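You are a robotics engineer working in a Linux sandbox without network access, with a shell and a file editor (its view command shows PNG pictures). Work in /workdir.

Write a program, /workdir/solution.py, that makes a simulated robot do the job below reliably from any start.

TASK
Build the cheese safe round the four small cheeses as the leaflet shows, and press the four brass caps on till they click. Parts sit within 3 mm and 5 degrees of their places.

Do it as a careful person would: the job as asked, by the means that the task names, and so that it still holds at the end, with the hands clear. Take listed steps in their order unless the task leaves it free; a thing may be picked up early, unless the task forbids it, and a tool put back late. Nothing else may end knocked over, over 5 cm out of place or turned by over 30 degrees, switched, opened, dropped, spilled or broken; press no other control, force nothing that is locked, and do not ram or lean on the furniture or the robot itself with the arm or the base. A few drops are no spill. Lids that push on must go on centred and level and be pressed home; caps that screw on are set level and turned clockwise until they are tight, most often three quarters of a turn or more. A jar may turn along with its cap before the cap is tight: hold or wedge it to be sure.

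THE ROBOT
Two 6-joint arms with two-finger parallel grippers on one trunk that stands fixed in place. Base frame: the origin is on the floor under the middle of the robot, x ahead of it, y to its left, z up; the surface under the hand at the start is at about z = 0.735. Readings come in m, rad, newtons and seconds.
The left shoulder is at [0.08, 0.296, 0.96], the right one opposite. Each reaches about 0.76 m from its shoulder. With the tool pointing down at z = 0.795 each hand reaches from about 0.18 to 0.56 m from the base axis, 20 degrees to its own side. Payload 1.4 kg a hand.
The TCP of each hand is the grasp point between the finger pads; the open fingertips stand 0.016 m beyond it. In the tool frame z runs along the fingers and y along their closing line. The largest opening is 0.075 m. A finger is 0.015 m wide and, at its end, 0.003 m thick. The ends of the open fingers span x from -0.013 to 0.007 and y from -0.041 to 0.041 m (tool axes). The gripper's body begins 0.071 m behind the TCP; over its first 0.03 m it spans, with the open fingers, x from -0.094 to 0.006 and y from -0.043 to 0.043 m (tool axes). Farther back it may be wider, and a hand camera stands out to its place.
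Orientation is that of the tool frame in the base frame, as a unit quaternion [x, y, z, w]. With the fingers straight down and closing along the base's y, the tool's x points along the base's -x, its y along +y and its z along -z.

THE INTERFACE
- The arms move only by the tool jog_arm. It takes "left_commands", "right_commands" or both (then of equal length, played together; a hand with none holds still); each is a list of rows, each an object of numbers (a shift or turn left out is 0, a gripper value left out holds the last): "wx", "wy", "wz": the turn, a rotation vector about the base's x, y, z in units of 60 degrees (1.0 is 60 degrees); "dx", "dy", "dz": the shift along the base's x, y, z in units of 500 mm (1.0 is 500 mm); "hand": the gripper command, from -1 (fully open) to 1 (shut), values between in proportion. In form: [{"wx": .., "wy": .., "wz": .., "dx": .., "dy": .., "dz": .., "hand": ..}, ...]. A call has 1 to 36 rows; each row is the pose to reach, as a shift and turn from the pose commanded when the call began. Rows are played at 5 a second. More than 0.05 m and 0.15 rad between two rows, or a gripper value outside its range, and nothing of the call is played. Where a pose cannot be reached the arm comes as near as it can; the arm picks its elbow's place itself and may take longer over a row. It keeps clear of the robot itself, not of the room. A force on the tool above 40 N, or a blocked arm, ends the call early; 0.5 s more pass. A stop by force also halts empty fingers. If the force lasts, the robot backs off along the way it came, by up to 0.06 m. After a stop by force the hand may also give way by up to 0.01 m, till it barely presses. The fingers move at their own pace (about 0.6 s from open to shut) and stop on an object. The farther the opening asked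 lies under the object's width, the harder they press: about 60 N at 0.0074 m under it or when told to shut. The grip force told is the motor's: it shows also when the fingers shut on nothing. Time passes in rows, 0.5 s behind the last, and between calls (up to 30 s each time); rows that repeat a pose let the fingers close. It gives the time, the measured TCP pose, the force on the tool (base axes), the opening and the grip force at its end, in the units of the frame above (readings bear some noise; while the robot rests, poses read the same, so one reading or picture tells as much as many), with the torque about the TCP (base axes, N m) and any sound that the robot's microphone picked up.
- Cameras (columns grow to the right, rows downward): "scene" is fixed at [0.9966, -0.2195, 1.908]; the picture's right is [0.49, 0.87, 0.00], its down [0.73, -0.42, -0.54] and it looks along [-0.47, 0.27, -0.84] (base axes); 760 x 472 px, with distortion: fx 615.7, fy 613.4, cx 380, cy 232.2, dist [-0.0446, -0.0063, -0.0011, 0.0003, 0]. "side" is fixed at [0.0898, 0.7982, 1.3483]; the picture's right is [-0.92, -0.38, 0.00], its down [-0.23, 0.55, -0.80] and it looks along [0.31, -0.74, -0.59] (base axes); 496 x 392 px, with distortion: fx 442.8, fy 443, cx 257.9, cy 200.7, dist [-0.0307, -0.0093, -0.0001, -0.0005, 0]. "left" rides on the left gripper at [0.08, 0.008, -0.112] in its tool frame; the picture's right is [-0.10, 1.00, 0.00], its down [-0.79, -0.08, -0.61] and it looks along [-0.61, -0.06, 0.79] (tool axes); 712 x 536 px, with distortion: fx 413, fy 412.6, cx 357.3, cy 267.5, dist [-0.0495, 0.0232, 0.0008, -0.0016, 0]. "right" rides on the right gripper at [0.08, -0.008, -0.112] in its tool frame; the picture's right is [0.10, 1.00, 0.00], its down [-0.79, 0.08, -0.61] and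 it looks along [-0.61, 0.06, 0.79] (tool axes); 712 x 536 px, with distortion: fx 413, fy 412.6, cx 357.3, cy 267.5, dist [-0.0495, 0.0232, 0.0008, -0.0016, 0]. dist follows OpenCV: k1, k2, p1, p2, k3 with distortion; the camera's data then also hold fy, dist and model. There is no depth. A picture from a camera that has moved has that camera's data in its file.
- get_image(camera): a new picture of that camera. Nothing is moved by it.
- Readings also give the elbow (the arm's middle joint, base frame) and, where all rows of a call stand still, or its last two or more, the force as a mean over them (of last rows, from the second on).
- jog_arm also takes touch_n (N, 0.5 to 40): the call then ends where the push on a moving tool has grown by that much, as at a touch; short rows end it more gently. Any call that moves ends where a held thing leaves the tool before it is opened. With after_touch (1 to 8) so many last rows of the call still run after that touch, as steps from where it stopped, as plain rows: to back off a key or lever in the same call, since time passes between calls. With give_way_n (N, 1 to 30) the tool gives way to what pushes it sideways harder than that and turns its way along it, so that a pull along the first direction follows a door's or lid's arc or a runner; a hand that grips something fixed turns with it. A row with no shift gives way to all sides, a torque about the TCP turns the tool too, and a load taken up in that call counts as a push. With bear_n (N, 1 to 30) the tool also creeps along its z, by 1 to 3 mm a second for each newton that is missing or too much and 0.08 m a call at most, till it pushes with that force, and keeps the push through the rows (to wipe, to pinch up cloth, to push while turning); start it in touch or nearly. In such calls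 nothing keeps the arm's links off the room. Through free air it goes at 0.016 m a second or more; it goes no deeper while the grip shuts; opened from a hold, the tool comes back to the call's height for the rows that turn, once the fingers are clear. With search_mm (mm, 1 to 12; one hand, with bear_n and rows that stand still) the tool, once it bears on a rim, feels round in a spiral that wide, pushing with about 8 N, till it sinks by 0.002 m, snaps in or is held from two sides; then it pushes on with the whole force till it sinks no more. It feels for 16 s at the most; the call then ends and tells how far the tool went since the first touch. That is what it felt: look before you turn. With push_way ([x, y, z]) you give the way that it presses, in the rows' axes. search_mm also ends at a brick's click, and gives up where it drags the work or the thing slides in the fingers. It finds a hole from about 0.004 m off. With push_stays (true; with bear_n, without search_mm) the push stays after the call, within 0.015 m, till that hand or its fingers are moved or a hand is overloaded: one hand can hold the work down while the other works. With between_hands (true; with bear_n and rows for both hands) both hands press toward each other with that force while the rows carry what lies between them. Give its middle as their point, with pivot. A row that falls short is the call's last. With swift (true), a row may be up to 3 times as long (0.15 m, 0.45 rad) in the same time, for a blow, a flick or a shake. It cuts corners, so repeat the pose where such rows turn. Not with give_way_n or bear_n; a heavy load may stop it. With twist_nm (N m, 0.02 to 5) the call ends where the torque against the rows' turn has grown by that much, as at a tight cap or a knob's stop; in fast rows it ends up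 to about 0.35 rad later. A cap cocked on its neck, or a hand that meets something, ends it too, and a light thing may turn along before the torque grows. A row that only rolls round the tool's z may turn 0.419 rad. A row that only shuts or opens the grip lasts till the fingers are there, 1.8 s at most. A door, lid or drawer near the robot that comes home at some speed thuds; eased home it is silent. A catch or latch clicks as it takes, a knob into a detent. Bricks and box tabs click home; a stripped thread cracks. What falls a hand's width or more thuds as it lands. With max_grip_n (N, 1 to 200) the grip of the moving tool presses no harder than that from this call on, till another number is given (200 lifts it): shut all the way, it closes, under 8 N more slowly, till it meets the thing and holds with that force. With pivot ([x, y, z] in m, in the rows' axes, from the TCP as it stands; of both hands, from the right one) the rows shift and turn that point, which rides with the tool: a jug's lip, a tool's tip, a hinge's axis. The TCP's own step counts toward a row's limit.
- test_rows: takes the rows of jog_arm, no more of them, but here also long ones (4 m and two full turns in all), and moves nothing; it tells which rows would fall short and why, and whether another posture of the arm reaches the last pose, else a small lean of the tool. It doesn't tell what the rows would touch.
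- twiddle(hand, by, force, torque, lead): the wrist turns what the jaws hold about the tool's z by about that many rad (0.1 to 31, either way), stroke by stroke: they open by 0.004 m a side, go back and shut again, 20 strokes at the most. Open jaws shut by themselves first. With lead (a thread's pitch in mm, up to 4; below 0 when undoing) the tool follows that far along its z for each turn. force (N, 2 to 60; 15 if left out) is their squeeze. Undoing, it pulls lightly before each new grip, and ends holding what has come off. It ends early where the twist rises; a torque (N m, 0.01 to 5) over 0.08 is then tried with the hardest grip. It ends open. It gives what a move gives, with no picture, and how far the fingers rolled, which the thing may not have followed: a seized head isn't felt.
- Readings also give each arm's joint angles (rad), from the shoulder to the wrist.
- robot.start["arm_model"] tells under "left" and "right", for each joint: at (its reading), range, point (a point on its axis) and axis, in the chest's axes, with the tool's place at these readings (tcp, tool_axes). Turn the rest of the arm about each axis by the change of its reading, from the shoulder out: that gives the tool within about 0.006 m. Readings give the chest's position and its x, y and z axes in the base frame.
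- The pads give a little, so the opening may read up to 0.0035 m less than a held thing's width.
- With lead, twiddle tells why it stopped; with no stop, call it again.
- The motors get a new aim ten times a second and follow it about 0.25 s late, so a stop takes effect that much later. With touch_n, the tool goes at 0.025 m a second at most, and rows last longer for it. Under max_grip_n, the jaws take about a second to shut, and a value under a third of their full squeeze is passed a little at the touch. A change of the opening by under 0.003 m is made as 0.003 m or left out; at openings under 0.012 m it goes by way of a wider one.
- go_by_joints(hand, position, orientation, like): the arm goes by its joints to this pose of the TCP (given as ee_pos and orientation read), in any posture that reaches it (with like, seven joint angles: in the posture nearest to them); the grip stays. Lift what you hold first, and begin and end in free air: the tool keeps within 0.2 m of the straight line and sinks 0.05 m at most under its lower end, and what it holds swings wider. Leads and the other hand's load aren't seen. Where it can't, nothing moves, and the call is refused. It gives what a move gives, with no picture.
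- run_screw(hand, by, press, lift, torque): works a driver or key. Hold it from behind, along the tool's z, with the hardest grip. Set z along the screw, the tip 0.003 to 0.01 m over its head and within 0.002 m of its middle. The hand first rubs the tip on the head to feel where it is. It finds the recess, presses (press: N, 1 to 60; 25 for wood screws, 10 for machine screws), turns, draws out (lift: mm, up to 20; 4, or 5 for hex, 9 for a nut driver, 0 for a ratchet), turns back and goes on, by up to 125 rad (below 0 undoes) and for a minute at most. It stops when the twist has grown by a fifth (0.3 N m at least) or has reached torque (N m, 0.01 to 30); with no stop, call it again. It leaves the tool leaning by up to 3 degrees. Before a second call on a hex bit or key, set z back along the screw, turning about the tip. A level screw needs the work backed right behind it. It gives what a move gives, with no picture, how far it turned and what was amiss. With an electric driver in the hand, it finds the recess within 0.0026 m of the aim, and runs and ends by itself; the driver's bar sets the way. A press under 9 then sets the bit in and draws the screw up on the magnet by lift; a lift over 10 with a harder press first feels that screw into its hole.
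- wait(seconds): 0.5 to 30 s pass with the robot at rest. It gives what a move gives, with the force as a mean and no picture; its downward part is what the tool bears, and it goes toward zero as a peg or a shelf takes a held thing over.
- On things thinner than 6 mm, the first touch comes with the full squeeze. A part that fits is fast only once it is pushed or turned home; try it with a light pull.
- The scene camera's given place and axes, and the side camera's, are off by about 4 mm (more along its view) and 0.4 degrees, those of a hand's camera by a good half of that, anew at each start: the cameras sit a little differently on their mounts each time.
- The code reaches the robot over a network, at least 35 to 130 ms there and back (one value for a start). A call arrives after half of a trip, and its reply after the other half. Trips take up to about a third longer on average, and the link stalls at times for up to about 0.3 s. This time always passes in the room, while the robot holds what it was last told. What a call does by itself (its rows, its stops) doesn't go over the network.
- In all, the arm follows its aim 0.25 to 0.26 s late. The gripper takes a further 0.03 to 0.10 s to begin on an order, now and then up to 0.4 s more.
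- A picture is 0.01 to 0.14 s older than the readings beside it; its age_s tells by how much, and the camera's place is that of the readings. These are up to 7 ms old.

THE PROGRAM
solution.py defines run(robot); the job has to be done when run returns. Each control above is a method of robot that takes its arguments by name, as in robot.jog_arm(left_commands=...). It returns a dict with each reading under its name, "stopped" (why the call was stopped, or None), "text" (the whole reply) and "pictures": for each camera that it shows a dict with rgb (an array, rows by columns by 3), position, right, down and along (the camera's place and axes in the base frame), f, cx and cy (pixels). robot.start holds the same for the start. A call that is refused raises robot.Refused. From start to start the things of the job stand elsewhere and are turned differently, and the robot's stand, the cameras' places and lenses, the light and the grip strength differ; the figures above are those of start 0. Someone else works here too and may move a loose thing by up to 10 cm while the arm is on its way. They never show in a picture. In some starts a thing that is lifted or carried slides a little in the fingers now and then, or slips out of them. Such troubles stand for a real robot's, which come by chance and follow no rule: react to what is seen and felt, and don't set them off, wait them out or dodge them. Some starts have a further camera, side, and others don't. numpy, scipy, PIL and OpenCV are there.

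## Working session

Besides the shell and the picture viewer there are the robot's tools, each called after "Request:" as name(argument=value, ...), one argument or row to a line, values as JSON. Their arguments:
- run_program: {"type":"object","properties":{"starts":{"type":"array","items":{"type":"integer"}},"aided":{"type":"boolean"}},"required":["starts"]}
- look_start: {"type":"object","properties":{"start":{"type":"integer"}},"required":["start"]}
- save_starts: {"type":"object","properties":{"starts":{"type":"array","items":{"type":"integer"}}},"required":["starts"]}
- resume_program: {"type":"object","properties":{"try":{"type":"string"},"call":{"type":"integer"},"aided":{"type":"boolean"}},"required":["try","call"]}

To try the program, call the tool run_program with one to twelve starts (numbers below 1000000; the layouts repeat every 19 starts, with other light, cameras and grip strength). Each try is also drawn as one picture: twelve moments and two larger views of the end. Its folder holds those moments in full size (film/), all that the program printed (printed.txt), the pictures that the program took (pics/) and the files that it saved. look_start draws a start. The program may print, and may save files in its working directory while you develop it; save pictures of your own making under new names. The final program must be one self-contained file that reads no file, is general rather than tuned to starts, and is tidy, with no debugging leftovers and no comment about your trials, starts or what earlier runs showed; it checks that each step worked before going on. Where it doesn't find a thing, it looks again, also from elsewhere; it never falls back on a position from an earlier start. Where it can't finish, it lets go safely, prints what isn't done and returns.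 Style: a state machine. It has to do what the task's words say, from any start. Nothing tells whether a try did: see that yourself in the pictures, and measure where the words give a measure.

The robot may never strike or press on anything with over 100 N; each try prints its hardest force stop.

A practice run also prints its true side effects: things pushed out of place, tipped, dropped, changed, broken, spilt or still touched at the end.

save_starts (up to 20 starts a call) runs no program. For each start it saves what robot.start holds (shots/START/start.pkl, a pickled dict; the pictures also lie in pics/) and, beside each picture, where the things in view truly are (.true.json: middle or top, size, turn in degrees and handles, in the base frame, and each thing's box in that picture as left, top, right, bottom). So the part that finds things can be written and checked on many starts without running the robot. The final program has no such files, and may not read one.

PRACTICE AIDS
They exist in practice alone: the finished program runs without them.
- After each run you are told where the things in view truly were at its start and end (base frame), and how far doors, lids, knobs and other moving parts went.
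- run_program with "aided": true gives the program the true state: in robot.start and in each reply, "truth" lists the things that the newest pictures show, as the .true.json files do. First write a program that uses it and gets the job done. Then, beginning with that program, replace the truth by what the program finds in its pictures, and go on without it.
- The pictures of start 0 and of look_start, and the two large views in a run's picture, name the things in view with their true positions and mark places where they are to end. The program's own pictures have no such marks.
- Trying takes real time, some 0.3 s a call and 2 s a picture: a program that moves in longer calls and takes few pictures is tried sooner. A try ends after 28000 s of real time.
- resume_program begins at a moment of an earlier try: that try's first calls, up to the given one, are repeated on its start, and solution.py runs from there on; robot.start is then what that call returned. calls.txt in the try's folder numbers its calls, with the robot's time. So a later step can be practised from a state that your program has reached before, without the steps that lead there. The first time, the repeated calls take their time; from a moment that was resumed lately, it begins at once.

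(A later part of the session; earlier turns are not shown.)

```bash
cd /workdir; cat src/75_plan.py
```

```text
# ---------------------------------------------------------------- the places in the safe

def about_z(count):
    return pose(rz(np.arange(count) * 2 * np.pi / count))


class Place:
    """Where one part belongs: a pose on a thing that is there before it."""

    fall = 0.016            # a fall this deep counts as much as a tight grip

    def __init__(self, kind, carrier, at, turn=0.0):
        self.kind, self.carrier, self.thing, self.done, self.presses = kind, carrier, None, False, 0
        self.local = pose(rz(turn), np.array(at) * MM)
        self.turns = about_z({"panel": 2, "cheese": 24, "cap": 24}.get(kind, 4))
        self.entry = {"rack": RECESS, "cheese": 3, "post": SHOULDER, "panel": POST_TOP - SHOULDER, "roof": 23, "cap": 11}[kind] * MM
        self.proud = 0.006 * (kind == "cap")        # how high it may stand until it is pressed on
        self.shorts = np.array({"panel": (0, 8, 16, 24, 32, 48), "cap": (0, 5)}.get(kind, (0,))) * MM
        self.near = 0.034 if kind == "panel" else 0.014                 # how high above its entry it is clear of the safe
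        self.slack = {"panel": 0.056, "cap": 0.010}.get(kind, 0.004)    # from how high it goes down by itself

    @property
    def open(self):
        """Whether there is still work to do here. A cap that won't click after some presses is left as it is."""
        return not self.done and self.presses < 4

    def suits(self, offset):
        """Whether a part that is off the seat by this much sits in it."""
        tilt, sideways = np.linalg.norm(offset[3:5]), np.linalg.norm(offset[:2])
        return sideways < 2.8 * MM and offset[2] < self.proud + 2.2 * MM and tilt < {"cheese": 4.5, "cap": 12}.get(self.kind, 2.2) * DEG

    def fill(self, thing, seat):
        self.thing, thing.home, self.done, base = thing, True, self.kind != "cap", self.carrier.thing
        if self.kind in ("post", "panel"):
            thing.reset(inv(base.T) @ seat, spread(0.3, 0.3), base)
            base.carry(base.members + [thing])

    def empty(self):
        self.carrier.thing.carry([t for t in self.carrier.thing.members if t is not self.thing])
        self.thing.home, self.thing, self.done = False, None, False

    def seats(self):
        """The poses in which the part is right. It first meets the safe by entry above them, and may be let go by shorts above."""
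        T = self.carrier.thing.T if self.carrier.thing else self.carrier.seats()[0]
        return T @ self.local @ self.turns


class Slot(Place):
    """Where a post or a panel stood at first, and can be put back."""

    def __init__(self, row, local):
        super().__init__(ROWS[row.kind][0], SimpleNamespace(thing=row), local[:3, 3] / MM, heading(local[:3, 0]))
        self.entry, self.shorts, self.near, self.slack = row.shape.high[2] - local[2, 3], np.zeros(1), 0.014, 0.005

    def fill(self, thing, seat):
        thing.reset(inv(self.carrier.thing.T) @ seat, spread(0.7, 0.6), self.carrier.thing)


def free_slots(cell, thing):
    slots = [Slot(row, local) for row in cell.known(*ROWS) for local in ROWS[row.kind][1] if ROWS[row.kind][0] == thing.kind]
    others = [t for t in cell.known(thing.kind) if t is not thing]
    return [slot for slot in slots if all(apart(slot.seats()[0], t.T)[0] > 0.03 for t in others)]


class Station:
    """Free spots on the table, where a part is put down to be taken anew."""

    entry, shorts, fall = 0.0, np.array([1, 4, 7]) * MM, 0.003

    def __init__(self, poses):
        self.poses = poses

    def seats(self):
        return self.poses


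def yard(base, *things):
    """Spots on the bare table: under and between things that lie on it, and from them to the base."""
    feet = np.vstack([base.middle] + [apply(t.T, (t.shape.high - 0.015) * np.c_[CORNERS, np.zeros(4)]) for t in things])
    sides, grid = ConvexHull(feet[:, :2]).equations, spots(np.arange(0.24, 0.7, 0.02), np.arange(-0.5, 0.5, 0.02), TABLE)
    return grid[(grid[:, :2] @ sides[:, :2].T + sides[:, 2]).max(1) < 0]


def places(base):
    """All places, step by step as the leaflet has them."""
    ground = SimpleNamespace(thing=base)
    rack = Place("rack", ground, (0, 0, BASE_TOP - RECESS))
    cheeses = [Place("cheese", rack, (*RING * c, DECK)) for c in CORNERS]
    posts = [Place("post", ground, (*SOCKET * c, BASE_TOP - SHOULDER)) for c in CORNERS]
    panels = [Place("panel", ground, (*SOCKET * (CORNERS[k - 1] + CORNERS[k]) / 2, BASE_TOP), (k + 1) * np.pi / 2)
              for k in range(4)]
    eaves = BASE_TOP - SHOULDER + POST_TOP
    roof = Place("roof", ground, (0, 0, eaves))
    caps = [Place("cap", ground, (*SOCKET * c, eaves + PLATE + 1)) for c in CORNERS]
    return [[rack], cheeses, posts, panels, [roof], caps]


# ---------------------------------------------------------------- choosing a hand and a grip
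# A grip is the tool's pose in the axes of a part. Its hold is that pose once the jaws have squared the part.

LYING_CAP = pose(ry(np.pi / 2), (0, 0, 0.009))
HOVER, STROKE = 0.028, 0.045


class Handling:
    """How one kind of part is gripped; lengths come in mm."""

    def __init__(self, width, force, spare, lift, choices):
        self.width, self.force = width * MM, force
        self.wide, self.ajar = (width + 2 * spare) * MM, (width + 9) * MM       # the opening before and after the hold
        self.lift = lift * MM                                                   # straight up from where it stood
        self.grips, self.holds, self.costs = map(np.array, zip(*choices))


def upright_grips(turns, spots, tilts):
    for turn, (x, z, cost), tilt in itertools.product(about_z(turns), spots, tilts):
        grip = turn @ tool_pose((x * MM, 0, z * MM), 0, tilt * DEG)
        yield grip, grip, cost + (tilt / 45) ** 2


def lying_cap_grips(yaws, banks):
    """Across the cap or end to end, with the fingertips just off the table. The jaws may be askew to it, and banked."""
    tips = hand_balls(34)[hand_balls(34)[:, 2] > 0]
    for yaw, bank, tilt in itertools.product(yaws, banks, range(-40, 66, 5)):
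        square = 90 * round(yaw / 90)
        T = pose(rx(bank * DEG) @ ry(-tilt * DEG) @ DOWN, (0, 0, 0.009)) @ shift(0, 0, -0.009)
        low = placed(T, tips)
        T = moved(T, UP * max(0, 0.002 - (low[:, 2] - low[:, 3]).min()))
        held = T @ shift(0, apply(inv(T), (0, 0, 0.009))[1], 0)
        frames = [inv(LYING_CAP) @ pose(rz(a * DEG), (0.012 if square % 180 else 0.009, 0, 0)) for a in (yaw, square)]
        if bank == 0 or square % 180 == 0:
            yield frames[0] @ T, frames[1] @ held, (tilt / 60) ** 2 + (bank / 18) ** 2 + abs(yaw - square) / 20 + square % 180 / 90


def raking_grips():
    """For a thing at the origin: the fingers lie over it, and their tips reach down beyond it."""
    tips = hand_balls(12)[hand_balls(12)[:, 2] > 0.012]
    for tilt, roll, short in itertools.product(range(20, 73, 4), range(-90, 91, 30), (0, 0.01, 0.02)):
        T = tool_pose((0, 0, 0), 0, tilt * DEG) @ pose(rz(roll * DEG))
        ends = placed(T, tips)
        low = ends[ends[:, 2] < ends[:, 2].min() + 0.005]
        for grip in about_z(24) @ moved(T, (0.02 - short - low[:, 0].mean(), -low[:, 1].mean(), 0.008 + short / 5 - low[:, 2].min())):
            yield grip, grip, (tilt / 40) ** 2 + abs(roll) / 120 + short / 0.004


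HANDLING = {
    "rack": Handling(14, 60, 10, 35, upright_grips(24, [(0, 38, 0), (0, 43, 0.4)], range(-20, 66, 7))),
    "cheese": Handling(40.5, 2, 8, 35, [*upright_grips(24, [(0, 24, 0)], range(-30, 55, 7)),
                                        *upright_grips(36, [(-6, 25, 1)], range(38, 55, 4))]),
    "post": Handling(22, 60, 9, 40, [*upright_grips(4, [(0, 105, 0), (0, 90, 0)], range(-20, 81, 10)),
                                     *upright_grips(4, [(0, 72, 0.1), (0, 55, 0.4)], range(30, 81, 10))]),
    "panel": Handling(12, 60, 10, 35, upright_grips(2, [(x, 107, abs(x) / 30) for x in range(-40, 41, 20)], range(-30, 81, 10))),
    "roof": Handling(26, 60, 10, 35, upright_grips(24, [(0, 41, 0)], range(-20, 51, 10))),
    "cap": Handling(18, 60, 8, 35, upright_grips(24, [(0, 21, 0)], range(-20, 51, 10))),
    "lying cap": Handling(18, 60, 8, 35, lying_cap_grips((0, 180), (-12, 0, 12))),
    "awkward cap": Handling(18, 60, 9, 35, lying_cap_grips([a + b for a in range(0, 360, 90) for b in range(-20, 21, 10)], (-12, 0, 12))),
    "far cap": Handling(12, 60, 0, 35, raking_grips()),
}


def handling(kind, T, roughly=False):
    """How to grip a part that lies at T; roughly, if it only has to get to another spot on the table."""
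    if kind == "cap" and lean(T) > 1:
        return HANDLING["awkward cap" if roughly else "lying cap"]
    return HANDLING[kind]


def awkwardness(arm, T, opening, ignore=(), need=1.5 * MM):
    """For tool poses: nought if easy, more near the joints' limits and near things, infinite if impossible."""
    q, spare = arm.joints_for(T, 2)
    cost, ok = np.full(len(T), np.inf), spare > 0.05 * (need > 0)
    if ok.any():
        gap = arm.room(q[ok], opening, False, (arm.other, *ignore), 0.025)
        tight = (np.clip(0.01 - gap, 0, 1) / 0.007) ** 2 + (0.025 - gap) * 15
        cost[ok] = np.where(gap > need, tight, np.inf) + (np.clip(0.35 - spare[ok], 0, 1) / 0.2) ** 2 + 0.1 * q[ok, 4] ** 2
    return cost


def along(arm, T, heights, opening, ignore, cost, need=1.5 * MM):
    """The mean awkwardness at these heights above tool poses, added to a cost."""
    flat, cost = T.reshape(-1, 4, 4), (np.zeros(T.shape[:-2]) + cost).ravel()
    for height in heights:
        ok = np.isfinite(cost)
        if ok.any():
            cost[ok] += awkwardness(arm, moved(flat[ok], UP * height), opening, ignore, need) / len(heights)
    return cost.reshape(T.shape[:-2])


def cost_to_take(arm, thing, how, T, ks=slice(None)):
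    """For a part at each of the poses T, the cost of taking it with each grip."""
    return along(arm, T[..., None, :, :] @ how.grips[ks], (0, how.lift + 0.015, how.lift * 0.7), how.wide, [thing], how.costs[ks])


def cost_to_put(arm, thing, how, place, holds, bias=0.0):
    """For each hold: the cost of the easiest seat, which one that is, and how far above it the hand lets go.
    Before the thing is in the hand, there has to be some room to spare."""
    seats, (hover, need) = place.seats(), (0.006, -MM) if arm.held else (HOVER, 1.5 * MM)
    T, tilt = seats[:, None] @ holds, lean(seats[0] @ holds @ pose(DOWN))
    above = along(arm, T, (place.entry + hover, max(place.entry, place.shorts[-1])), how.ajar, [thing], bias + 0.3 * tilt ** 2, need)
    cost = np.vstack([along(arm, T, [short], how.ajar, [thing], above, need) + short / place.fall for short in place.shorts])
    best = cost.argmin(0)
    return cost.min(0), best % len(seats), place.shorts[best // len(seats)]


def easiest(cost, count):
    return np.argsort(cost)[:min(count, np.isfinite(cost).sum())]


class Move:
    """The easiest way to take one of some things to a place; with some whim, another good one."""

    def __init__(self, cell, things, place, bias=0.0, whim=0.0):
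        self.cost, self.place, self.origin = np.inf, place, None
        for thing, arm in itertools.product(things, cell.arms.values()):
            how = handling(thing.kind, thing.T, isinstance(place, Station))
            take = cost_to_take(arm, thing, how, thing.T) + cell.rng.uniform(0, whim, len(how.grips))
            ks = easiest(take, 100)
            if len(ks):
                put, turns, shorts = cost_to_put(arm, thing, how, place, how.holds[ks], bias)
                k = np.argmin(take[ks] + put)
                if take[ks[k]] + put[k] < self.cost:
                    self.cost, self.thing, self.arm, self.how = take[ks[k]] + put[k], thing, arm, how
                    self.grip, self.hold, self.turn, self.short = how.grips[ks[k]], how.holds[ks[k]], turns[k], shorts[k]

    def revise(self, places):
        """Picks a seat for the thing as it now lies in the fingers, rather the one that it had. Tells whether there is any."""
        options = []
        for place in (place for place in places if len(place.seats())):
            other = (np.arange(len(place.seats())) != self.turn) | (place is not self.place)
            put = cost_to_put(self.arm, self.thing, self.how, place, inv(self.thing.local)[None], 1.5 * other[:, None])
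            options.append((*(each[0] for each in put), place))
        cost, *choice = min(options, key=lambda option: option[0], default=[np.inf])
        if np.isfinite(cost):
            self.turn, self.short, self.place = choice
        return bool(np.isfinite(cost))


class Stroke:
    """The easiest way to rake a cap that no grip can take towards an arm's shoulder."""

    def __init__(self, cell, thing, whim):
        self.cost, self.place, self.thing, self.how = np.inf, None, thing, HANDLING["far cap"]
        T = moved(self.how.grips, (*thing.middle[:2], TABLE))
        ways = -T[:, :3, 2] * (1, 1, 0) / np.linalg.norm(T[:, :2, 2], axis=1)[:, None]
        for arm in cell.arms.values():
            cost = self.how.costs + 8 * (1 - ways @ unit((arm.root - thing.middle) * (1, 1, 0))) + cell.rng.uniform(0, whim, len(T))
            cost = along(arm, T, (0, 0.025, 0.05), self.how.wide, [thing], cost)
            cost = along(arm, moved(T, STROKE * ways), (0, 0.04), self.how.wide, [thing], cost)
            k = cost.argmin()
            if cost[k] < self.cost:
                self.cost, self.arm, self.grip, self.way = cost[k], arm, inv(thing.T) @ T[k], STROKE * ways[k]


def can_take(cell, thing):
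    how = handling(thing.kind, thing.T, True)
    return min(cost_to_take(arm, thing, how, thing.T).min() for arm in cell.arms.values()) < 6


def free_poses(cell, thing, yard, rest=np.eye(4)):
    """Poses on some free spots of the yard, for a thing that rests in a certain way."""
    middle = apply(rest, thing.shape.middle) * (1, 1, 0)
    room = clearance(np.c_[yard + UP * 0.005, 0 * yard[:, 0]][:, None], cell.obstacles([thing]), 0.2)
    free = yard[room > np.abs(rest[:2, :3] @ (thing.shape.high - thing.shape.low)).max() / 2 + 0.017]
    free = free[cell.rng.permutation(len(free))[:40]]
    return (pose(None, free)[:, None] @ about_z(18) @ moved(rest, -middle)).reshape(-1, 4, 4)


def detour(cell, thing, steps, yard):
    """The move to a free spot in the yard from which a thing gets best to a free place in the last of these steps."""
    rest = LYING_CAP if thing.kind == "cap" and lean(thing.T) > 1 else np.eye(4)
    poses = free_poses(cell, thing, yard, rest)
    how, onward = handling(thing.kind, rest), np.full(len(poses), np.inf)
    for arm in cell.arms.values():
        with cell.when_filled(steps[:-1]):
            put = np.min([cost_to_put(arm, thing, how, goal, how.holds)[0] for goal in steps[-1] if not goal.thing], 0)
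        ks = easiest(put + how.costs, 14)
        with cell.when_filled(steps):
            if len(ks):
                onward = np.minimum(onward, (cost_to_take(arm, thing, how, poses, ks) + put[ks]).min(1))
    best = easiest(onward, 60)
    return Move(cell, [thing] if len(best) else [], Station(poses[best]), onward[best, None])
```

```bash
cd /workdir; cat src/00_head.py src/25_parts.py src/26_hand.py src/45_seek.py; cat /tmp/both.sh; ps aux | grep python | head
```

```text
"""Build the little cheese safe: rack, cheeses, posts, panels, roof and caps, in the leaflet's order."""
import collections
import contextlib
import functools
import itertools
from types import SimpleNamespace

import cv2
import numpy as np
from scipy.spatial import ConvexHull
from scipy.spatial.transform import Rotation

MM = 0.001
DEG = np.pi / 180
UP = np.array([0.0, 0.0, 1.0])
SIDES = ("left", "right")
TABLE = 0.735



# ---------------------------------------------------------------- the kit
# Sizes are in mm. Each part's origin is the middle of its foot, with z up as it stands in the safe.

SOCKET, RING, RECESS, BASE_TOP, SHOULDER, POST_TOP, DECK, PLATE = 70, 30, 7, 28, 15, 125, 9, 11


def carried(E, T):
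    """Edge samples moved by a pose."""
    return np.c_[apply(T, E[:, AT]), (E[:, 3:CUE].reshape(-1, 3) @ T[:3, :3].T).reshape(-1, 9), E[:, CUE]]


def all_round(edges, turns=(0, 1, 2, 3)):
    """Edge samples repeated at quarter turns about z."""
    return [carried(np.vstack(edges), pose(rz(k * np.pi / 2))) for k in turns]


def base_shape():
    slab = Solid(np.array([(*(c * r), z) for c in CORNERS for r, z in ((88, 0), (90, 2.6), (90, 27.8), (89.8, BASE_TOP))]) * MM)
    sockets = [oblong(6.35, 6.35, BASE_TOP, WHITE, at=SOCKET * c, hole=True, pitch=2.5) for c in CORNERS]
    brim = line((90, -90, 27), (90, 90, 27), -UP, (1, 0, 0), DARK, 12)
    return Shape([box(90, 90, (0, BASE_TOP - RECESS))]
                 + [box(90, (56.5 * s, 90 * s), (0, BASE_TOP)) for s in (1, -1)]
                 + [box((56.5 * s, 90 * s), 90, (0, BASE_TOP)) for s in (1, -1)],
                 [oblong(56.5, 56.5, BASE_TOP, LIGHT, hole=True, pitch=7)] + sockets + all_round([brim]), [(slab, WHITE)])


def rack_shape():
    middles = np.arange(-5, 6) * 10.4
    slats = np.vstack([line((-55, y, DECK), (55, y, DECK), (0, -1, 0), UP, LIGHT if y < 55 else ANY, 9) for y in middles + 3.5])
    slats = slats[np.abs(np.linalg.norm(np.abs(slats[:, :2]) / MM - RING, axis=1) - 23) > 5]
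    ends = [line((55.6, y - 3, DECK), (55.6, y + 3, DECK), (-1, 0, 0), UP, ANY)[:1] for y in middles]
    out = circle(1 / MM, 0, BRASS, count=20)[:, AT]
    rings = [samples((out * r + (RING, RING, z)) * MM, np.cross(UP, out), out * (22.9 - r) + UP * (11.5 - z), out * side, BRASS)
             for r, z, side in ((23.8, DECK, 1), (22, 14, 1), (22, DECK, -1), (23.8, 14, -1))]
    peg = drum((7, DECK), (7, 46), (4.5, 49), sides=16)
    return Shape([box(55.5, 55.5, (0, DECK)), peg], all_round([slats] + ends, (0, 2)) + all_round(rings))


def cheese_shape(cue):
    body = drum((18.3, 0), (20.5, 8), (20.5, 18), (18.3, 26), sides=20)
    return Shape([body], [circle(18.2, 26, ANY, count=16)], [(body, cue)], rough=0.7)


def post_shape():
    out, edges = (1, 0, 0), [line((11, 11, SHOULDER), (11, 11, POST_TOP), (-1, -1, 0), (0, 0, 0), ANY, 8)]
    for s in (1, -1):
        edges += [line((11, 3.2 * s, SHOULDER), (11, 3.2 * s, POST_TOP), (0, s, 0), out, LIGHT, 8),
                  line((11, 3.2 * s, POST_TOP), (11, 11 * s, POST_TOP), (-1, 0, 0), UP, ANY),
                  line((11, 3.2 * s, POST_TOP), (6, 3.2 * s, POST_TOP), (0, s, 0), UP, ANY),
                  line((11, 3.2 * s, SHOULDER), (11, 11 * s, SHOULDER), UP, out, ANY, 2.5)]
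    pin = drum((3.9, POST_TOP), (3.9, 145.6), (1.8, 148), sides=16)
    return Shape([box(11, 11, (SHOULDER, POST_TOP)), box(6, 6, (0, SHOULDER)), pin], all_round(edges), [(pin, BRASS)])


def panel_shape():
    half, tip, top, edges = 58.25, 63.5, 109, []
    pane = np.array([(46.3, 6, 13.5), (46.3, 6, 96), (-46.3, 6, 96), (-46.3, 6, 13.5)])
    for s in (1, -1):
        face, end, back = np.array([0, s, 0]), np.array([1, 0, 0]), (0, -s, 0)
        edges += [line((0, 6 * s, top), (half, 6 * s, top), back, UP, GREEN, 7),
                  line((half, 6 * s, top), (half, 2 * s, top), -end, UP, GREEN),
                  line((0, 6 * s, 0), (half, 6 * s, 0), UP, face, GREEN, 7)]
        for x, y in ((half, 6 * s), (tip, 2.55 * s)):
            edges += [line((x, y, 5), (x, y, top - 5), *sides, GREEN, 11) for sides in ((back, end), (-end, face))]
    edges += [line(a, b, np.cross((0, 1, 0), b - a), (0, 1, 0), GREEN, 9) for a, b in zip(pane, np.roll(pane, -1, 0))]
    bars = [box(half, 6, (0, 13)), box(half, 6, (96, top))]
    bars += [box((a * s, b * s), thick, (0, top)) for s in (1, -1) for a, b, thick in ((46.3, half, 6), (half, tip, 2.55))]
    return Shape(bars + [box(half, 0.2, (0, top))], all_round(edges, (0, 2)), painted=bars)


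def roof_shape():
    hip = Solid(np.array([(*(c * r), z) for c in CORNERS for r, z in ((56, PLATE), (45.1, 23))]) * MM)
    knob = drum((10, 31), (13, 35), (13, 44), (11.5, 47), (6, 49), sides=20)
    holes = [circle(5.1, PLATE, LIGHT, at=SOCKET * c, hole=True, count=12) for c in CORNERS]
    ridges = [line((r, -r, z), (r, r, z), inward, facing, ANY, 16) for r, z, inward, facing in
              ((86, PLATE, -UP, (1, 0, 0)), (56, PLATE, UP, unit((1, 0, 0.2))), (45.1, 23, (-1, 0, 0), unit((1, 0, 0.2))))]
    plate = box(86, 86, (0, PLATE))
    return Shape([plate, hip, drum((8, 23), (8, 31)), knob], all_round(ridges) + holes, [(plate, GLOSSY), (knob, ANY)])


def cap_shape(hole):
    body = drum((9, 0), (9, 15.4), (6.2, 20), (1, 24), sides=20)
    return Shape([body], [circle(4.9, 0, ANY, hole=True, count=10, facing=-0.3 * UP)] * hole, [(body, SHINY)])


def leaflet_shape():
    """The card leans back from its lower edge, which runs along y."""
    corners = np.array([(0, 210, 5), (0, -210, 5), (149, -210, 262), (149, 210, 262)])
    card = Solid(np.vstack([corners, corners + (3, 0, -2)]) * MM)
    foot = box((0, 190), 210, (0, 3))
    struts = Solid(np.vstack([card.corners, foot.corners]) * (1, 0.5, 1))
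    edges = [line(corners[k], corners[(k + 1) % 4], corners.mean(0) - corners[k], (0, 0, 0), ANY, 14) for k in (1, 2, 3)]
    return Shape([card, foot, struts], edges + [oblong(95, 210, 3, WHITE, at=(95, 0), pitch=10)], rough=1.5)


def slab_shape(half_x, half_y, height):
    body = box(half_x, half_y, (0, height))
    return Shape([body], [], [(body, DARK)])


SHAPES = {"base": base_shape(), "roof": roof_shape(), "panel": panel_shape(), "rack": rack_shape(), "post": post_shape(),
          "cheese": cheese_shape(WHITE), "shaded cheese": cheese_shape(ANY), "cap": cap_shape(True), "bare cap": cap_shape(False),
          "leaflet": leaflet_shape(), "stand": slab_shape(104, 25, 21), "holder": slab_shape(96, 75, 18)}
ROWS = {"stand": ("post", [shift(k * 0.052, 0, 0.006) for k in (-1.5, -0.5, 0.5, 1.5)]),
        "holder": ("panel", [pose(rz(np.pi / 2), (k * 0.05, 0, 0.0045)) for k in (-1.5, -0.5, 0.5, 1.5)])}


def joined(shape, parts):
    """One shape from a shape and the (pose, shape) parts that stand in it."""
    def moving(T, solid):
        return Solid(apply(T, solid.corners))

    parts = [(np.eye(4), shape), *parts]
    return Shape([moving(T, s) for T, part in parts for s in part.solids], [carried(part.edges, T) for T, part in parts],
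                 [(moving(T, s), cue) for T, part in parts for s, cue in part.rims],
                 painted=[moving(T, s) for T, part in parts for s in part.painted])


def row_shape(kind):
    """A stand or holder with its four parts in it."""
    return joined(SHAPES[kind], [(T, SHAPES[ROWS[kind][0]]) for T in ROWS[kind][1]])


# ---------------------------------------------------------------- the hand
# A finger's sections, in mm along the tool's z: its rear edge's x, and its inner and outer face's y from the pad.

FINGER = np.array([(15.2, -4.5, 0, 2.6), (11.3, -8, 0, 3.2), (1.5, -17, 0, 5), (-12.2, -29, 0.8, 7.4),
                   (-30, -45.4, 1.9, 14.8), (-44, -62, 2.5, 20.7), (-57, -94, 3, 25), (-71, -94, 3, 25)])
FINGER_FRONT, WIDEST = 6.5, 0.075
MOUNTS = {"left": pose(rot([-0.49668, -0.54725, 1.60188]), [0.0795, 0.0079, -0.1112]),
          "right": pose(rot([-0.53382, -0.48385, 1.41534]), [0.0795, -0.0077, -0.112])}


@functools.lru_cache(maxsize=None)
def hand_shape(opening_mm):
    """The gripper as it hides things from a camera, and the outline of its fingers."""
    camera = Solid(apply(pose(ry(-38 * DEG), (0.0795, 0, -0.112)), box(21, 21, (-28, -10)).corners))
    solids, edges = [box((-95, 8), 50, (-110, -68)), box((-20, 9), 50, (-75, -56)), box((0, 85), 7, (-135, -122)), camera], []
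    for s in (1, -1):
        def at(x, y, z):
            return np.array([x, s * (opening_mm / 2 + y), z])
        for rows in (FINGER[:4], FINGER[3:6], FINGER[5:]):
            solids.append(Solid([at(x, y, z) * MM for z, rear, *faces in rows for x in (rear, FINGER_FRONT) for y in faces]))
        for (z0, rear0, inner0, outer0), (z1, rear1, inner1, outer1) in zip(FINGER[:5], FINGER[1:6]):
            edges.append(line(at(FINGER_FRONT, outer0, z0), at(FINGER_FRONT, outer1, z1), (0, -s, 0), (0, 0, 0), DARK, 2.5))
            if z1 > -40:
                edges.append(line(at(rear0, inner0, z0), at(rear1, inner1, z1), (0, s, 0), (0, 0, 0), DARK, 3))
        edges.append(line(at(FINGER_FRONT, 0, 15), at(-4.5, 0, 15), (0, s, 0), (0, 0, 0), DARK, 2.5))
    return Shape(solids, edges)


@functools.lru_cache(maxsize=None)
def hand_balls(opening_mm):
    """The gripper and its camera as balls (x, y, z, radius), to keep them clear of things."""
    balls = []
    for z in (15.2, 10, 4, -3, -11, -20, -30, -42, -55, -68):
        rear, inner, outer = (np.interp(-z, -FINGER[:, 0], FINGER[:, k]) for k in (1, 2, 3))
        r = min((outer - inner) / 2, 7)
        for x in np.linspace(rear + r, FINGER_FRONT - r, int((FINGER_FRONT - rear) / (4 + r)) + 2):
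            balls += [(x, s * (opening_mm / 2 + y), min(z, 15.2 - r), r) for s in (1, -1) for y in {inner + r, outer - r}]
    balls += [(x, y, -80, 13) for x in np.linspace(-82, -4, 5) for y in np.linspace(-36, 36, 5)]
    balls += [(-44, 0, z, 36) for z in (-110, -135, -160)]
    balls += [(x, 0, -123, 10) for x in (0, 20, 40, 60)] + [(87, y, -122, 18) for y in (-9, 9)]
    return np.array(balls) * MM


LIMBS = [(1, Shape([box(45, 45, (-40, 310))])), (2, Shape([box((-65, 35), 42, (-45, 290))])),
         (3, Shape([box(38, 38, (-30, 110)), box((-98, 0), 32, (42, 106))])), (5, Shape([box(32, 32, (-20, 70))]))]
LIMB_BALLS = [(k, np.array([(x, 0, z, r) for x, z, r in balls]) * MM) for k, balls in (
    (1, [(0, 130, 50), (0, 200, 50)]), (2, [(0, 0, 55), (-32, 50, 54), (-22, 115, 46), (-12, 180, 44)]),
    (3, [(0, 0, 46), (-20, 45, 44), (-68, 74, 44)]), (4, [(0, 0, 44)]))]


# ---------------------------------------------------------------- seeking a thing anywhere on the table

PALE, MINT, GOLD, WALNUT, STRIPED = range(5)
TABLE_TOP = np.array([(0.205, -0.56), (0.88, 0.56)])


def spots(xs, ys, zs):
    return np.array(list(itertools.product(*map(np.atleast_1d, (xs, ys, zs)))), float)


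def fence(half_x, half_y, z):
    """Spots round a rectangle."""
    share = np.array([-0.7, 0, 0.7])
    return np.vstack([spots((-half_x, half_x), share * half_y, z), spots(share * half_x, (-half_y, half_y), z)])


def hoop(radius, z):
    return circle(radius, z, ANY, count=8)[:, AT] / MM


def hollowness(picture, T):
    """For a cap at T in the camera's axes: 1 if its hole faces the camera and is dark, -1 if it should be and isn't."""
    hole, rim = (np.percentile(pick(picture.rgb, picture.project(apply(T, hoop(r, 0) * MM))[None])[..., 0], 25) for r in (2, 6.8))
    facing = np.clip(unit(T[:3, 3]) @ T[:3, 2] / 0.3 - 0.7, 0, 1)
    return facing * np.clip((0.75 - hole / (rim + 1)) / 0.2, -1, 1)


class Clue:
    """One way for a thing to lie on the table, and the colours that it shows then.
    Marks are (spots in mm, tint, weight): with a negative weight the tint should end before those spots."""

    def __init__(self, shape, step, yaws, marks, rest=np.eye(4), loose=(0.7, 0.2), least=0.3, worth=0.0):
        self.shape, self.step, self.rest, self.loose = shape, step * MM, rest, loose
        self.least, self.worth = least, worth       # the score that a seed needs, and the merit that a find needs
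        self.yaws = np.array(yaws) * DEG
        self.marks = [(P * MM, tint, weight) for P, tint, weight in marks]

    def doubt(self, T, sideways, yaw):
        """The covariance of a pose that lies this way, give or take mm and degrees on the table."""
        A = adjoint(inv(T) @ pose(None, apply(T, self.shape.middle)))
        return A @ spread(np.array([sideways, sideways, self.loose[0]]), np.array([self.loose[1], self.loose[1], yaw])) @ A.T

    def seeds(self, picture, eye, unexplained, area):
        """The likeliest poses, each with its score."""
        xs, ys = (np.arange(a, b, self.step) for a, b in area.T)
        grid = spots(xs, ys, TABLE)
        seen = apply(inv(eye), grid).astype(np.float32)
        shown = picture.shows(seen, -30)
        if not shown.any():
            return []
        grid, seen = grid[shown], seen[shown]
        scores = np.zeros((len(self.yaws), len(grid)))
        for P, tint, weight in self.marks:
            image = np.where(unexplained, picture.tints[tint], np.float32(0.3))
            image[[0, -1]] = image[:, [0, -1]] = 0.3
            for score, yaw in zip(scores, self.yaws):
                uv = picture.project((P @ rz(yaw).T @ eye[:3, :3]).astype(np.float32)[:, None] + seen)
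                score += weight * np.hstack([pick(image, part) for part in np.array_split(uv, 1 + len(grid) // 30000, 1)]).mean(0)
        best, found = scores.max(0), []
        while len(found) < 8 and best.max() > self.least:
            k = best.argmax()
            found.append((best[k], pose(rz(self.yaws[scores[:, k].argmax()]), grid[k]) @ self.rest))
            best[np.linalg.norm(grid - grid[k], axis=1) < 3.5 * self.step] = 0
        return found


def all_clues():
    card = np.vstack([spots(149 * t, (-180, -60, 60, 180), 5 + 257 * t) for t in (0.1, 0.5, 0.9)])
    beside_card = np.vstack([spots(149 * t, (-240, 240), 5 + 257 * t) for t in (0.1, 0.5, 0.9)])
    pins, rails, square = (-78, -26, 26, 78), (-75, -25, 25, 75), range(0, 90, 10)
    return {
        "leaflet": [Clue(SHAPES["leaflet"], 14, range(-36, 37, 6), [
            (card, PALE, 0.6), (spots((15, 170), (-190, 0, 190), 3), PALE, 0.4), (beside_card, PALE, -0.3),
            (fence(118, 235, 0) + (95, 0, 0), PALE, -0.5)], least=0.25, worth=1.0)],
        "base": [Clue(SHAPES["base"], 9, square, [(fence(76, 76, 28), PALE, 0.6), (spots((-40, 0, 40), (-40, 0, 40), 21), PALE, 0.4),
                                                  (fence(112, 112, 14), PALE, -0.8)])],
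        "roof": [Clue(SHAPES["roof"], 9, square, [(fence(74, 74, PLATE), MINT, 0.6), (fence(38, 38, 23), MINT, 0.4),
                                                  (fence(102, 102, 5), MINT, -0.8)])],
        "holder": [Clue(row_shape("holder"), 6, range(-30, 31, 6), [
            (spots(rails, (-52, -20, 20, 52), 109), MINT, 0.6), (spots(rails, (-53, 53), (50, 85)), MINT, 0.4),
            (spots(rails, (-75, 75), 112), MINT, -0.35), (spots((-97, 97), (-40, 0, 40), 112), MINT, -0.35)], least=0.2)],
        "stand": [Clue(row_shape("stand"), 6, range(48, 133, 7), [
            (spots(pins, 0, (136, 142, 148)), GOLD, 0.5), (spots(pins, 0, (50, 80, 110)), GOLD, 0.2), (fence(99, 21, 14), WALNUT, 0.5),
            (spots((-104, -52, 0, 52, 104), 0, 146), GOLD, -0.3), (fence(122, 44, 4), WALNUT, -0.4)], least=0.15)],
        "rack": [Clue(SHAPES["rack"], 7, square, [(spots((-42, -20, 20, 42), (-42, -20, 20, 42), 9), STRIPED, 1),
                                                  (fence(72, 72, 5), STRIPED, -1)], least=0.2)],
        "cheese": [Clue(SHAPES["cheese"], 5, [0], [(hoop(11, 24), PALE, 1), (hoop(36, 17), PALE, -0.8)], shift(0, 0, 0.005), (4, 10), 0.45)],
        "cap": [Clue(SHAPES["bare cap"], 3, [0], [(hoop(5.5, 9), GOLD, 1), (hoop(22, 9), GOLD, -1)], rest, (1, 2), 0.45, 0.75)
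                for rest in (pose(ry(np.pi / 2), (-0.011, 0, 0.009)), np.eye(4))]}


CLUES = all_clues()
export OMP_NUM_THREADS=1; cd /workdir; python3 dev/chain.py $1 038_start59 038_start60 038_start64 038_start65 035_start38 035_start41 & python3 dev/chain.py $1 038_start66 038_start69 038_start74 038_start75 035_start45 035_start47; wait; python3 dev/chs.py $1
agent    12607  0.0  0.0   4320  2644 ?        S    14:46   0:00 grep python
```

```bash
cd /workdir; cat src/60_arm.py
```

```text
# ---------------------------------------------------------------- moving an arm

class Trouble(Exception):
    """A step did not go as it should."""


class NoWay(Trouble):
    """A move could not be planned; nothing has moved."""


DOWN = np.diag([-1.0, 1.0, -1.0])
STIFFNESS = np.array([80.0, 80, 80, 10, 10, 10])        # N m per rad
LOADS = {"roof": 2.8, "rack": 0.9, "panel": 0.8, "cheese": 0.55, "post": 0.55, "cap": 0.3}      # N
SHAKE = np.array([0.6, 1.2, -1.2, 1, 1, 1]) * DEG
DRAG = np.array([0.1, 0.15]) * DEG      # how far shoulder and elbow trail as they lift, for each N m that they bear


def tool_pose(p, head=0.0, tilt=0.0):
    """The tool at p, its back towards the heading head, and its fingers tilted that way from straight down."""
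    return pose(rz(head) @ ry(-tilt) @ DOWN, p)


def shares(A, B, way, turn):
    """Equal steps from one pose to another, none longer than a way and a turn."""
    count = int(max(np.array(apart(A, B)) / (way, turn))) + 1
    return np.arange(1, count + 1) / count


class Arm(Chain):
    def __init__(self, cell, side):
        self.cell, self.side, self.held = cell, side, None
        self.claims = []            # postures that the other arm has to leave free
        self.signs = np.array([1, 1, 1, 1, 1, 1]) if side == "right" else np.array([-1, 1, 1, 1, -1, -1])
        super().__init__(cell.belief, side, self.joint_reading(cell.robot.start))
        self.read(cell.robot.start)
        self.lose_aim()
        self.trim = np.array([0, -0.08, -0.14, 0.11, 0, 0]) * DEG

    def joint_reading(self, reply):
        return (np.array(reply[self.side + "_joint angles"])[[0, 1, 3, 4, 5, 6]] - [0, 0, 0, 0, np.pi / 2, 0]) * self.signs

    def read(self, reply, asked=None):
        """Takes in a reply; joint angles and tool pose are noisy each in its way, so both are used."""
        q = self.joint_reading(reply)
        F = self.unfold(self.drawn, q)
        told = pose(Rotation.from_quat(reply[self.side + "_orientation"]).as_matrix(), reply[self.side + "_ee_pos"])
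        J = np.array([adjoint(inv(F[-1]) @ F[j])[:, 3 + JOINT_AXES[j]] for j in range(6)]).T
        noise = spread(0.15, 0.045) / (0.04 * DEG) ** 2
        self.advance(q + J.T @ np.linalg.solve(J @ J.T + noise, pose_step(inv(F[-1]) @ told)), asked)
        self.opening, self.squeeze = reply[self.side + "_opening"], reply[self.side + "_grasp_force"]
        self.force = np.array(reply.get(self.side + "_mean force") or reply[self.side + "_wrist_force"])

    def lose_aim(self):
        """The aim is where the tool should be, and the pose sent differs from it by what the load takes.
        At the start and after a stop, both are only guessed."""
        self.aim = self.sent = self.reported(self.q)
        self.aim_known = False

    def bearing(self, T):
        """The command under which the soft joints hold the tool at T, with its load."""
        if not self.held:
            return T
        q = self.joints_for_reported(T)
        middle = apply(self.frames(q)[-1] @ self.held.local, self.held.shape.middle)
        return self.reported(self.pushing(q, middle, LOADS[self.held.kind] * UP))

    def play(self, aims, opening=None, **options):
        """Sends reported tool poses as rows and lets the arm come to rest."""
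        poses = [self.bearing(T) for T in aims]
        poses = [between(A, B, share) for A, B in zip([self.sent] + poses, poses) for share in shares(A, B, 0.049, 0.148)] + poses[-1:] * 2
        for first in range(0, len(poses), 36):
            part = poses[first:first + 36]
            steps = [np.r_[(T - self.sent)[:3, 3] / 0.5, rotvec(T[:3, :3] @ self.sent[:3, :3].T) / (60 * DEG)] for T in part]
            rows = [dict(zip(("dx", "dy", "dz", "wx", "wy", "wz"), map(float, s))) for s in steps]
            for row in rows if opening is not None else ():
                row["hand"] = float(np.clip(1 - 2 * opening / WIDEST, -1, 1))
            reply = self.cell.call("jog_arm", **{self.side + "_commands": rows}, **options)
            stopped = reply["stopped"] or next((f"{key}: {reply[key]}" for key in reply if "out of reach" in key), None)
            self.aim, self.sent = aims[-1], part[-1]
            self.read(reply, None if stopped else self.joints_for_reported(np.array(part)))
            if stopped:
                self.lose_aim()
                raise Trouble(stopped)

    def set_aim(self):
        """In free air: makes the commanded pose a known one again, if the robot lets it."""
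        T = self.reported(self.q)
        with contextlib.suppress(Trouble):
            self.read(self.cell.call("go_by_joints", hand=self.side, position=T[:3, 3].tolist(),
                                     orientation=Rotation.from_matrix(T[:3, :3]).as_quat().tolist()))
            self.aim, self.sent, self.aim_known = T, T, True

    def grip(self, opening, force=200):
        self.play([self.aim], opening, max_grip_n=force)

    # -- room to move

    def balls(self, F, opening, held=True):
        """Hand, arm and load as balls, for link frames F."""
        parts = [placed(F[-1], hand_balls(round(opening / MM))), self.limb_balls(F)]
        if held and self.held:
            parts.append(placed(F[-1] @ self.held.local, self.held.shape.balls))
        return np.concatenate(parts, -2)

    @staticmethod
    def limb_balls(F):
        return np.concatenate([placed(F[k], balls) for k, balls in LIMB_BALLS], -2)

    @staticmethod
    def fist(F, opening):
        """A few large balls round the hand and its camera."""
        tip = opening / MM / 2
        return placed(F[-1], np.array([(-4, tip, 0, 18), (-4, -tip, 0, 18), (-25, 0, -40, 45), (-44, 30, -70, 52), (-44, -30, -70, 52),
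                                       (-44, 0, -130, 42), (30, 0, -118, 25), (85, 0, -119, 32)]) * MM)

    def bulk(self, F, opening):
        """A few large balls round the arm, to keep the two arms apart."""
        parts = [self.fist(F, opening), self.limb_balls(F)]
        if self.held:
            parts.append(placed(F[-1] @ self.held.local, self.held.shape.balls[::9] + (0, 0, 0, 0.01)))
        return np.concatenate(parts, -2)

    def room(self, q, opening=None, held=True, ignore=(), far=0.04):
        """The least gap to everything else, for each row of joint readings."""
        F, opening, other = self.frames(q), self.opening if opening is None else opening, self.other
        balls = self.balls(F, opening, held)
        gap = clearance(balls, self.cell.obstacles(ignore), far)
        gap = np.minimum(gap, (balls[..., 2] - balls[..., 3] - self.cell.floor(balls)).min(1))
        if other not in ignore:
            mine, others = self.bulk(F, opening), other.bulk(other.frames(np.array([other.q, *other.claims])), other.opening).reshape(-1, 4)
            apart_by = np.linalg.norm(mine[:, :, None, :3] - others[:, :3], axis=-1) - mine[..., 3:] - others[:, 3]
            gap = np.minimum(gap, apart_by.min((1, 2)) - 0.008)
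        return np.minimum(gap, self.room_to_self(self.fist(F, opening)))

    def room_to_self(self, balls):
        """Keeps the hand off the trunk, the shelf that the arms stand on, and its own shoulder."""
        P = balls[..., :3]
        shelf = np.linalg.norm(np.maximum(P[..., ::2] - (0.163, 0.86), 0), axis=-1)
        shoulder = np.linalg.norm(P - self.root, axis=-1) - 0.09
        return (np.minimum(np.minimum(shelf, shoulder), P[..., 0] - 0.115) - balls[..., 3]).min(1)

    # -- paths

    def stride(self, a, b):
        """About how far the hand goes between two postures."""
        return (np.abs(a - b) * [0.5, 0.5, 0.4, 0.25, 0.2, 0.12]).sum(-1)

    def ways_out(self, q, margin):
        """From a tight spot: ways up, back along the fingers or aside, each as far as needed to gain room."""
        T, gap, steps = self.frames(q)[-1], self.room(q[None])[0], np.arange(1, 15)[:, None] * 0.012
        directions = [UP, unit(UP - T[:3, 2]), -T[:3, 2]] + [unit((np.cos(a), np.sin(a), 0.4)) for a in np.arange(8) * np.pi / 4]
        lines = list(self.joints_for(moved(T, steps * np.array(directions)[:, None]), 2)[0]) if gap < margin else []
        ways = [(gap, [q])]
        for line in lines and [lines[0], self.nodded(q, np.zeros(3), -steps), *lines[1:]]:
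            gaps = self.room(line)
            good = np.cumprod((self.spare(line) > min(0.02, self.spare(q) - 0.01)) & (gaps > gap - 0.003)) > 0
            if good.any():
                last = np.argmax(np.minimum(gaps[good], margin + 0.004))
                ways.append((gaps[last], [q, *line[:last + 1]]))
            if len(ways) > 3 and max(gap for gap, _ in ways) > 0.012:
                break
        enough = min(max(gap for gap, _ in ways) - 0.004, 0.01)
        return [way for gap, way in ways if gap > enough]

    def path_to(self, goal, margin):
        """A path, as legs of postures, that keeps the margin or nearly as much as its ends have; or None."""
        if self.room(goal[None])[0] < -0.003:
            return None
        exits = [self.ways_out(q, margin) for q in (self.q, goal)]
        mouths = np.array([way[-1] for ways in exits for way in ways])
        spots, gaps = self.frames(mouths)[-1][:, :3, 3], self.room(mouths)

        def free(q):
            away = np.linalg.norm(self.frames(q)[-1][:, None, :3, 3] - spots, axis=-1)
            need = gaps - 0.002 + 0.25 * np.maximum(away - 0.01, 0) + np.clip(0.5 * (away - 0.02), 0, np.maximum(-gaps, 0))
            return self.room(q) > np.minimum(need.min(1), margin)

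        def joined(a, b):
            line = np.linspace(a, b, int(self.stride(a, b) / 0.015) + 3)[1:-1]
            return free(line[len(line) // 8::max(1, len(line) // 4)]).all() and free(line).all()

        def legs(out, corners, back):
            return [leg for leg in (out[1:], *([q] for q in corners), [back[-1]], back[-2::-1]) if leg]

        for out, back in itertools.product(*exits):
            if joined(out[-1], back[-1]):
                return legs(out, [], back)
        trees = [[(way, [way[-1]]) for way in ways] for ways in exits]
        for width in (0.15, 0.25, 0.35, 0.5, 0.5, 0.7):
            share = self.cell.rng.uniform(-0.1, 1.1, (150, 1))
            via = self.q + share * (goal - self.q) + self.cell.rng.normal(size=(150, 6)) * width * [0.6, 1, 1, 1, 0.6, 0.6]
            via = np.clip(via, LOWEST + (0.1, 0.1, 0.42, 0.1, 0.25, 0.1), HIGHEST - (0.1, 0.1, 0.1, 0.1, 0.25, 0.1))
            via = via[free(via)]
            for q in via[np.argsort(self.stride(via, self.q) + self.stride(via, goal))][:20]:
                links = []
                for tree, ways in zip(trees, exits):
                    near = tree[:len(ways)] + sorted(tree[len(ways):], key=lambda node: self.stride(node[1][-1], q))[:2]
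                    links.append(next((node for node in near if joined(node[1][-1], q)), None))
                    if links[-1]:
                        tree.append((links[-1][0], links[-1][1] + [q]))
                if all(links):
                    (out, ahead), (back, behind) = links
                    return legs(out, ahead[1:] + [q] + behind[:0:-1], back)
        return None

    def rest(self, insist=True):
        """Gets out of the other arm's way and out of the cameras' sight. If that one bars the way, it goes first."""
        s = 1 if self.side == "left" else -1
        goal = self.joints_for(tool_pose((0.29, 0.46 * s, 1.06), 0.6 * s, 0.2))[0]
        try:
            if self.stride(self.q, goal) > 0.03:
                self.travel(goal, False)
        except NoWay:
            if not insist or self.other.claims:
                raise
            self.other.rest(False)
            self.travel(goal, False)

    def travel(self, goal, first=True):
        """Goes round everything to a posture, aiming high for the joints' drag. If it comes first, the other arm makes way."""
        if not self.aim_known and self.room(self.q[None])[0] > 0.012:
            self.set_aim()
        way, first = np.linspace(self.q, goal, 12), first and not self.other.held
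        if first and (self.room(way) < np.minimum(self.room(way, ignore=[self.other]), 0.035)).any():
            self.other.rest()
        legs = self.path_to(goal, 0.022)
        if not legs and first:
            self.other.rest()
        legs = legs or self.path_to(goal, 0.014)
        if not legs:
            raise NoWay("no free path")
        start, aims = self.joints_for_reported(self.aim), []
        for leg in legs:
            for corner in leg:
                T = self.reported(np.linspace(start, corner, 12))
                steps = np.array([apart(A, B) for A, B in zip(T, T[1:])]).max(0) * 11
                rows = int(1.35 * max(steps[0] / 0.044, steps[1] / 0.135, np.abs(corner - start).max() / 0.17)) + 1 + (len(leg) == 1)
                t = np.linspace(0, 1, rows + 1)[1:, None]
                aims += list(start + (corner - start) * (0.3 * t + 0.7 * t * t * (3 - 2 * t)))
                start = corner
            aims += aims[-1:]
        aims = np.array(aims)
        aims[:-1, 1:3] -= DRAG * self.strain(aims[:-1])[:, :2]
        self.play(list(self.reported(aims)))

    # -- fine moves

    def steer(self, *corners, step=0.015):
        """Commands one posture after the other, in rows of at most this step."""
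        start, aims = self.joints_for_reported(self.aim), []
        for corner in corners:
            way, turn = apart(self.reported(start), self.reported(corner))
            rows = int(max(way / step, turn / (6 * step))) + 1
            aims += list(self.reported(np.linspace(start, corner, rows + 1)[1:]))
            start = corner
        self.play(aims)

    def line(self, T, step=0.015):
        """Takes the tool straight to a true pose."""
        start = self.frames(self.joints_for_reported(self.aim))[-1]
        way, turn = apart(start, T)
        rows = int(max(way / step, turn / (5 * step))) + 1
        q, spare = self.joints_for(np.array([between(start, T, (k + 1) / rows) for k in range(rows)]))
        if spare.min() < min(-0.08, spare[0] - 0.01) or spare[-1] < -0.12:
            raise NoWay("out of reach")
        self.steer(*q, step=0.022)

    def withdraw(self, way):
        """Takes the hand straight up. If the arm is too short for that, an empty hand backs along its fingers, or the shoulder lifts."""
        T, step = self.T, 0.008 if self.held else 0.015
        for direction in (UP,) if self.held else (UP, unit(UP - T[:3, 2]), -T[:3, 2]):
            with contextlib.suppress(NoWay):
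                return self.line(moved(T, way * direction), step)
        return self.steer(self.nodded(self.q, np.zeros(3), -way), step=step)

    def levers(self, q, point):
        """How a point that rides with the tool (given in the room) moves with each joint."""
        F = self.frames(q)
        return np.array([np.cross(F[j][:3, JOINT_AXES[j]], point - F[j][:3, 3]) for j in range(6)]).T

    def pushing(self, q, point, force):
        """The command under which the soft joints, held at q, push with this force at a point."""
        return q + self.levers(q, point).T @ force / STIFFNESS

    def above(self, T, height):
        """The posture for a tool pose raised by some height. Where the arm is too short for that, the shoulder does the rest."""
        heights = np.linspace(height, 0, 8)
        q, spare = self.joints_for(moved(T, heights[:, None] * UP))
        if spare.max() <= 0:
            raise NoWay("out of reach")
        k = np.argmax(spare > min(0.1, 0.7 * spare.max()))
        return self.nodded(q[k], np.zeros(3), heights[k] - height)

    def settle(self, T, point, within, tries=4, shake=1.0):
        """Brings the tool to T, judged sideways at a point in its axes. A fading shake frees the joints of friction."""
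        goal = self.joints_for(T)[0]
        for _ in range(tries):
            self.steer(*[goal + self.trim + a * shake * SHAKE for a in (0.6, -0.5, 0.4, -0.3, 0.2, 0)], step=0.03)
            self.trim = np.clip(self.trim + 0.3 * (goal - self.q), -0.4 * DEG, 0.4 * DEG)
            miss = apply(self.T, point) - apply(T, point)
            if np.linalg.norm(miss[:2]) < within:
                break
        return miss

    def jiggle(self, q, shake):
        """Commands a posture and shakes about it, so that the joints and a load in touch don't stick."""
        self.steer(q, *[q + a * shake * SHAKE for a in (1, -1, 1, -1, 0)], step=0.0055)

    def nodded(self, q, point, drop):
        """The posture in which the shoulder alone has taken a point of the tool's axes lower by drop.
        The other joints stay stuck in their friction, so this move keeps to its line."""
        lever = self.levers(q, apply(self.frames(q)[-1], point))[2, 1]
        return q + np.eye(6)[1] * -drop / lever
```

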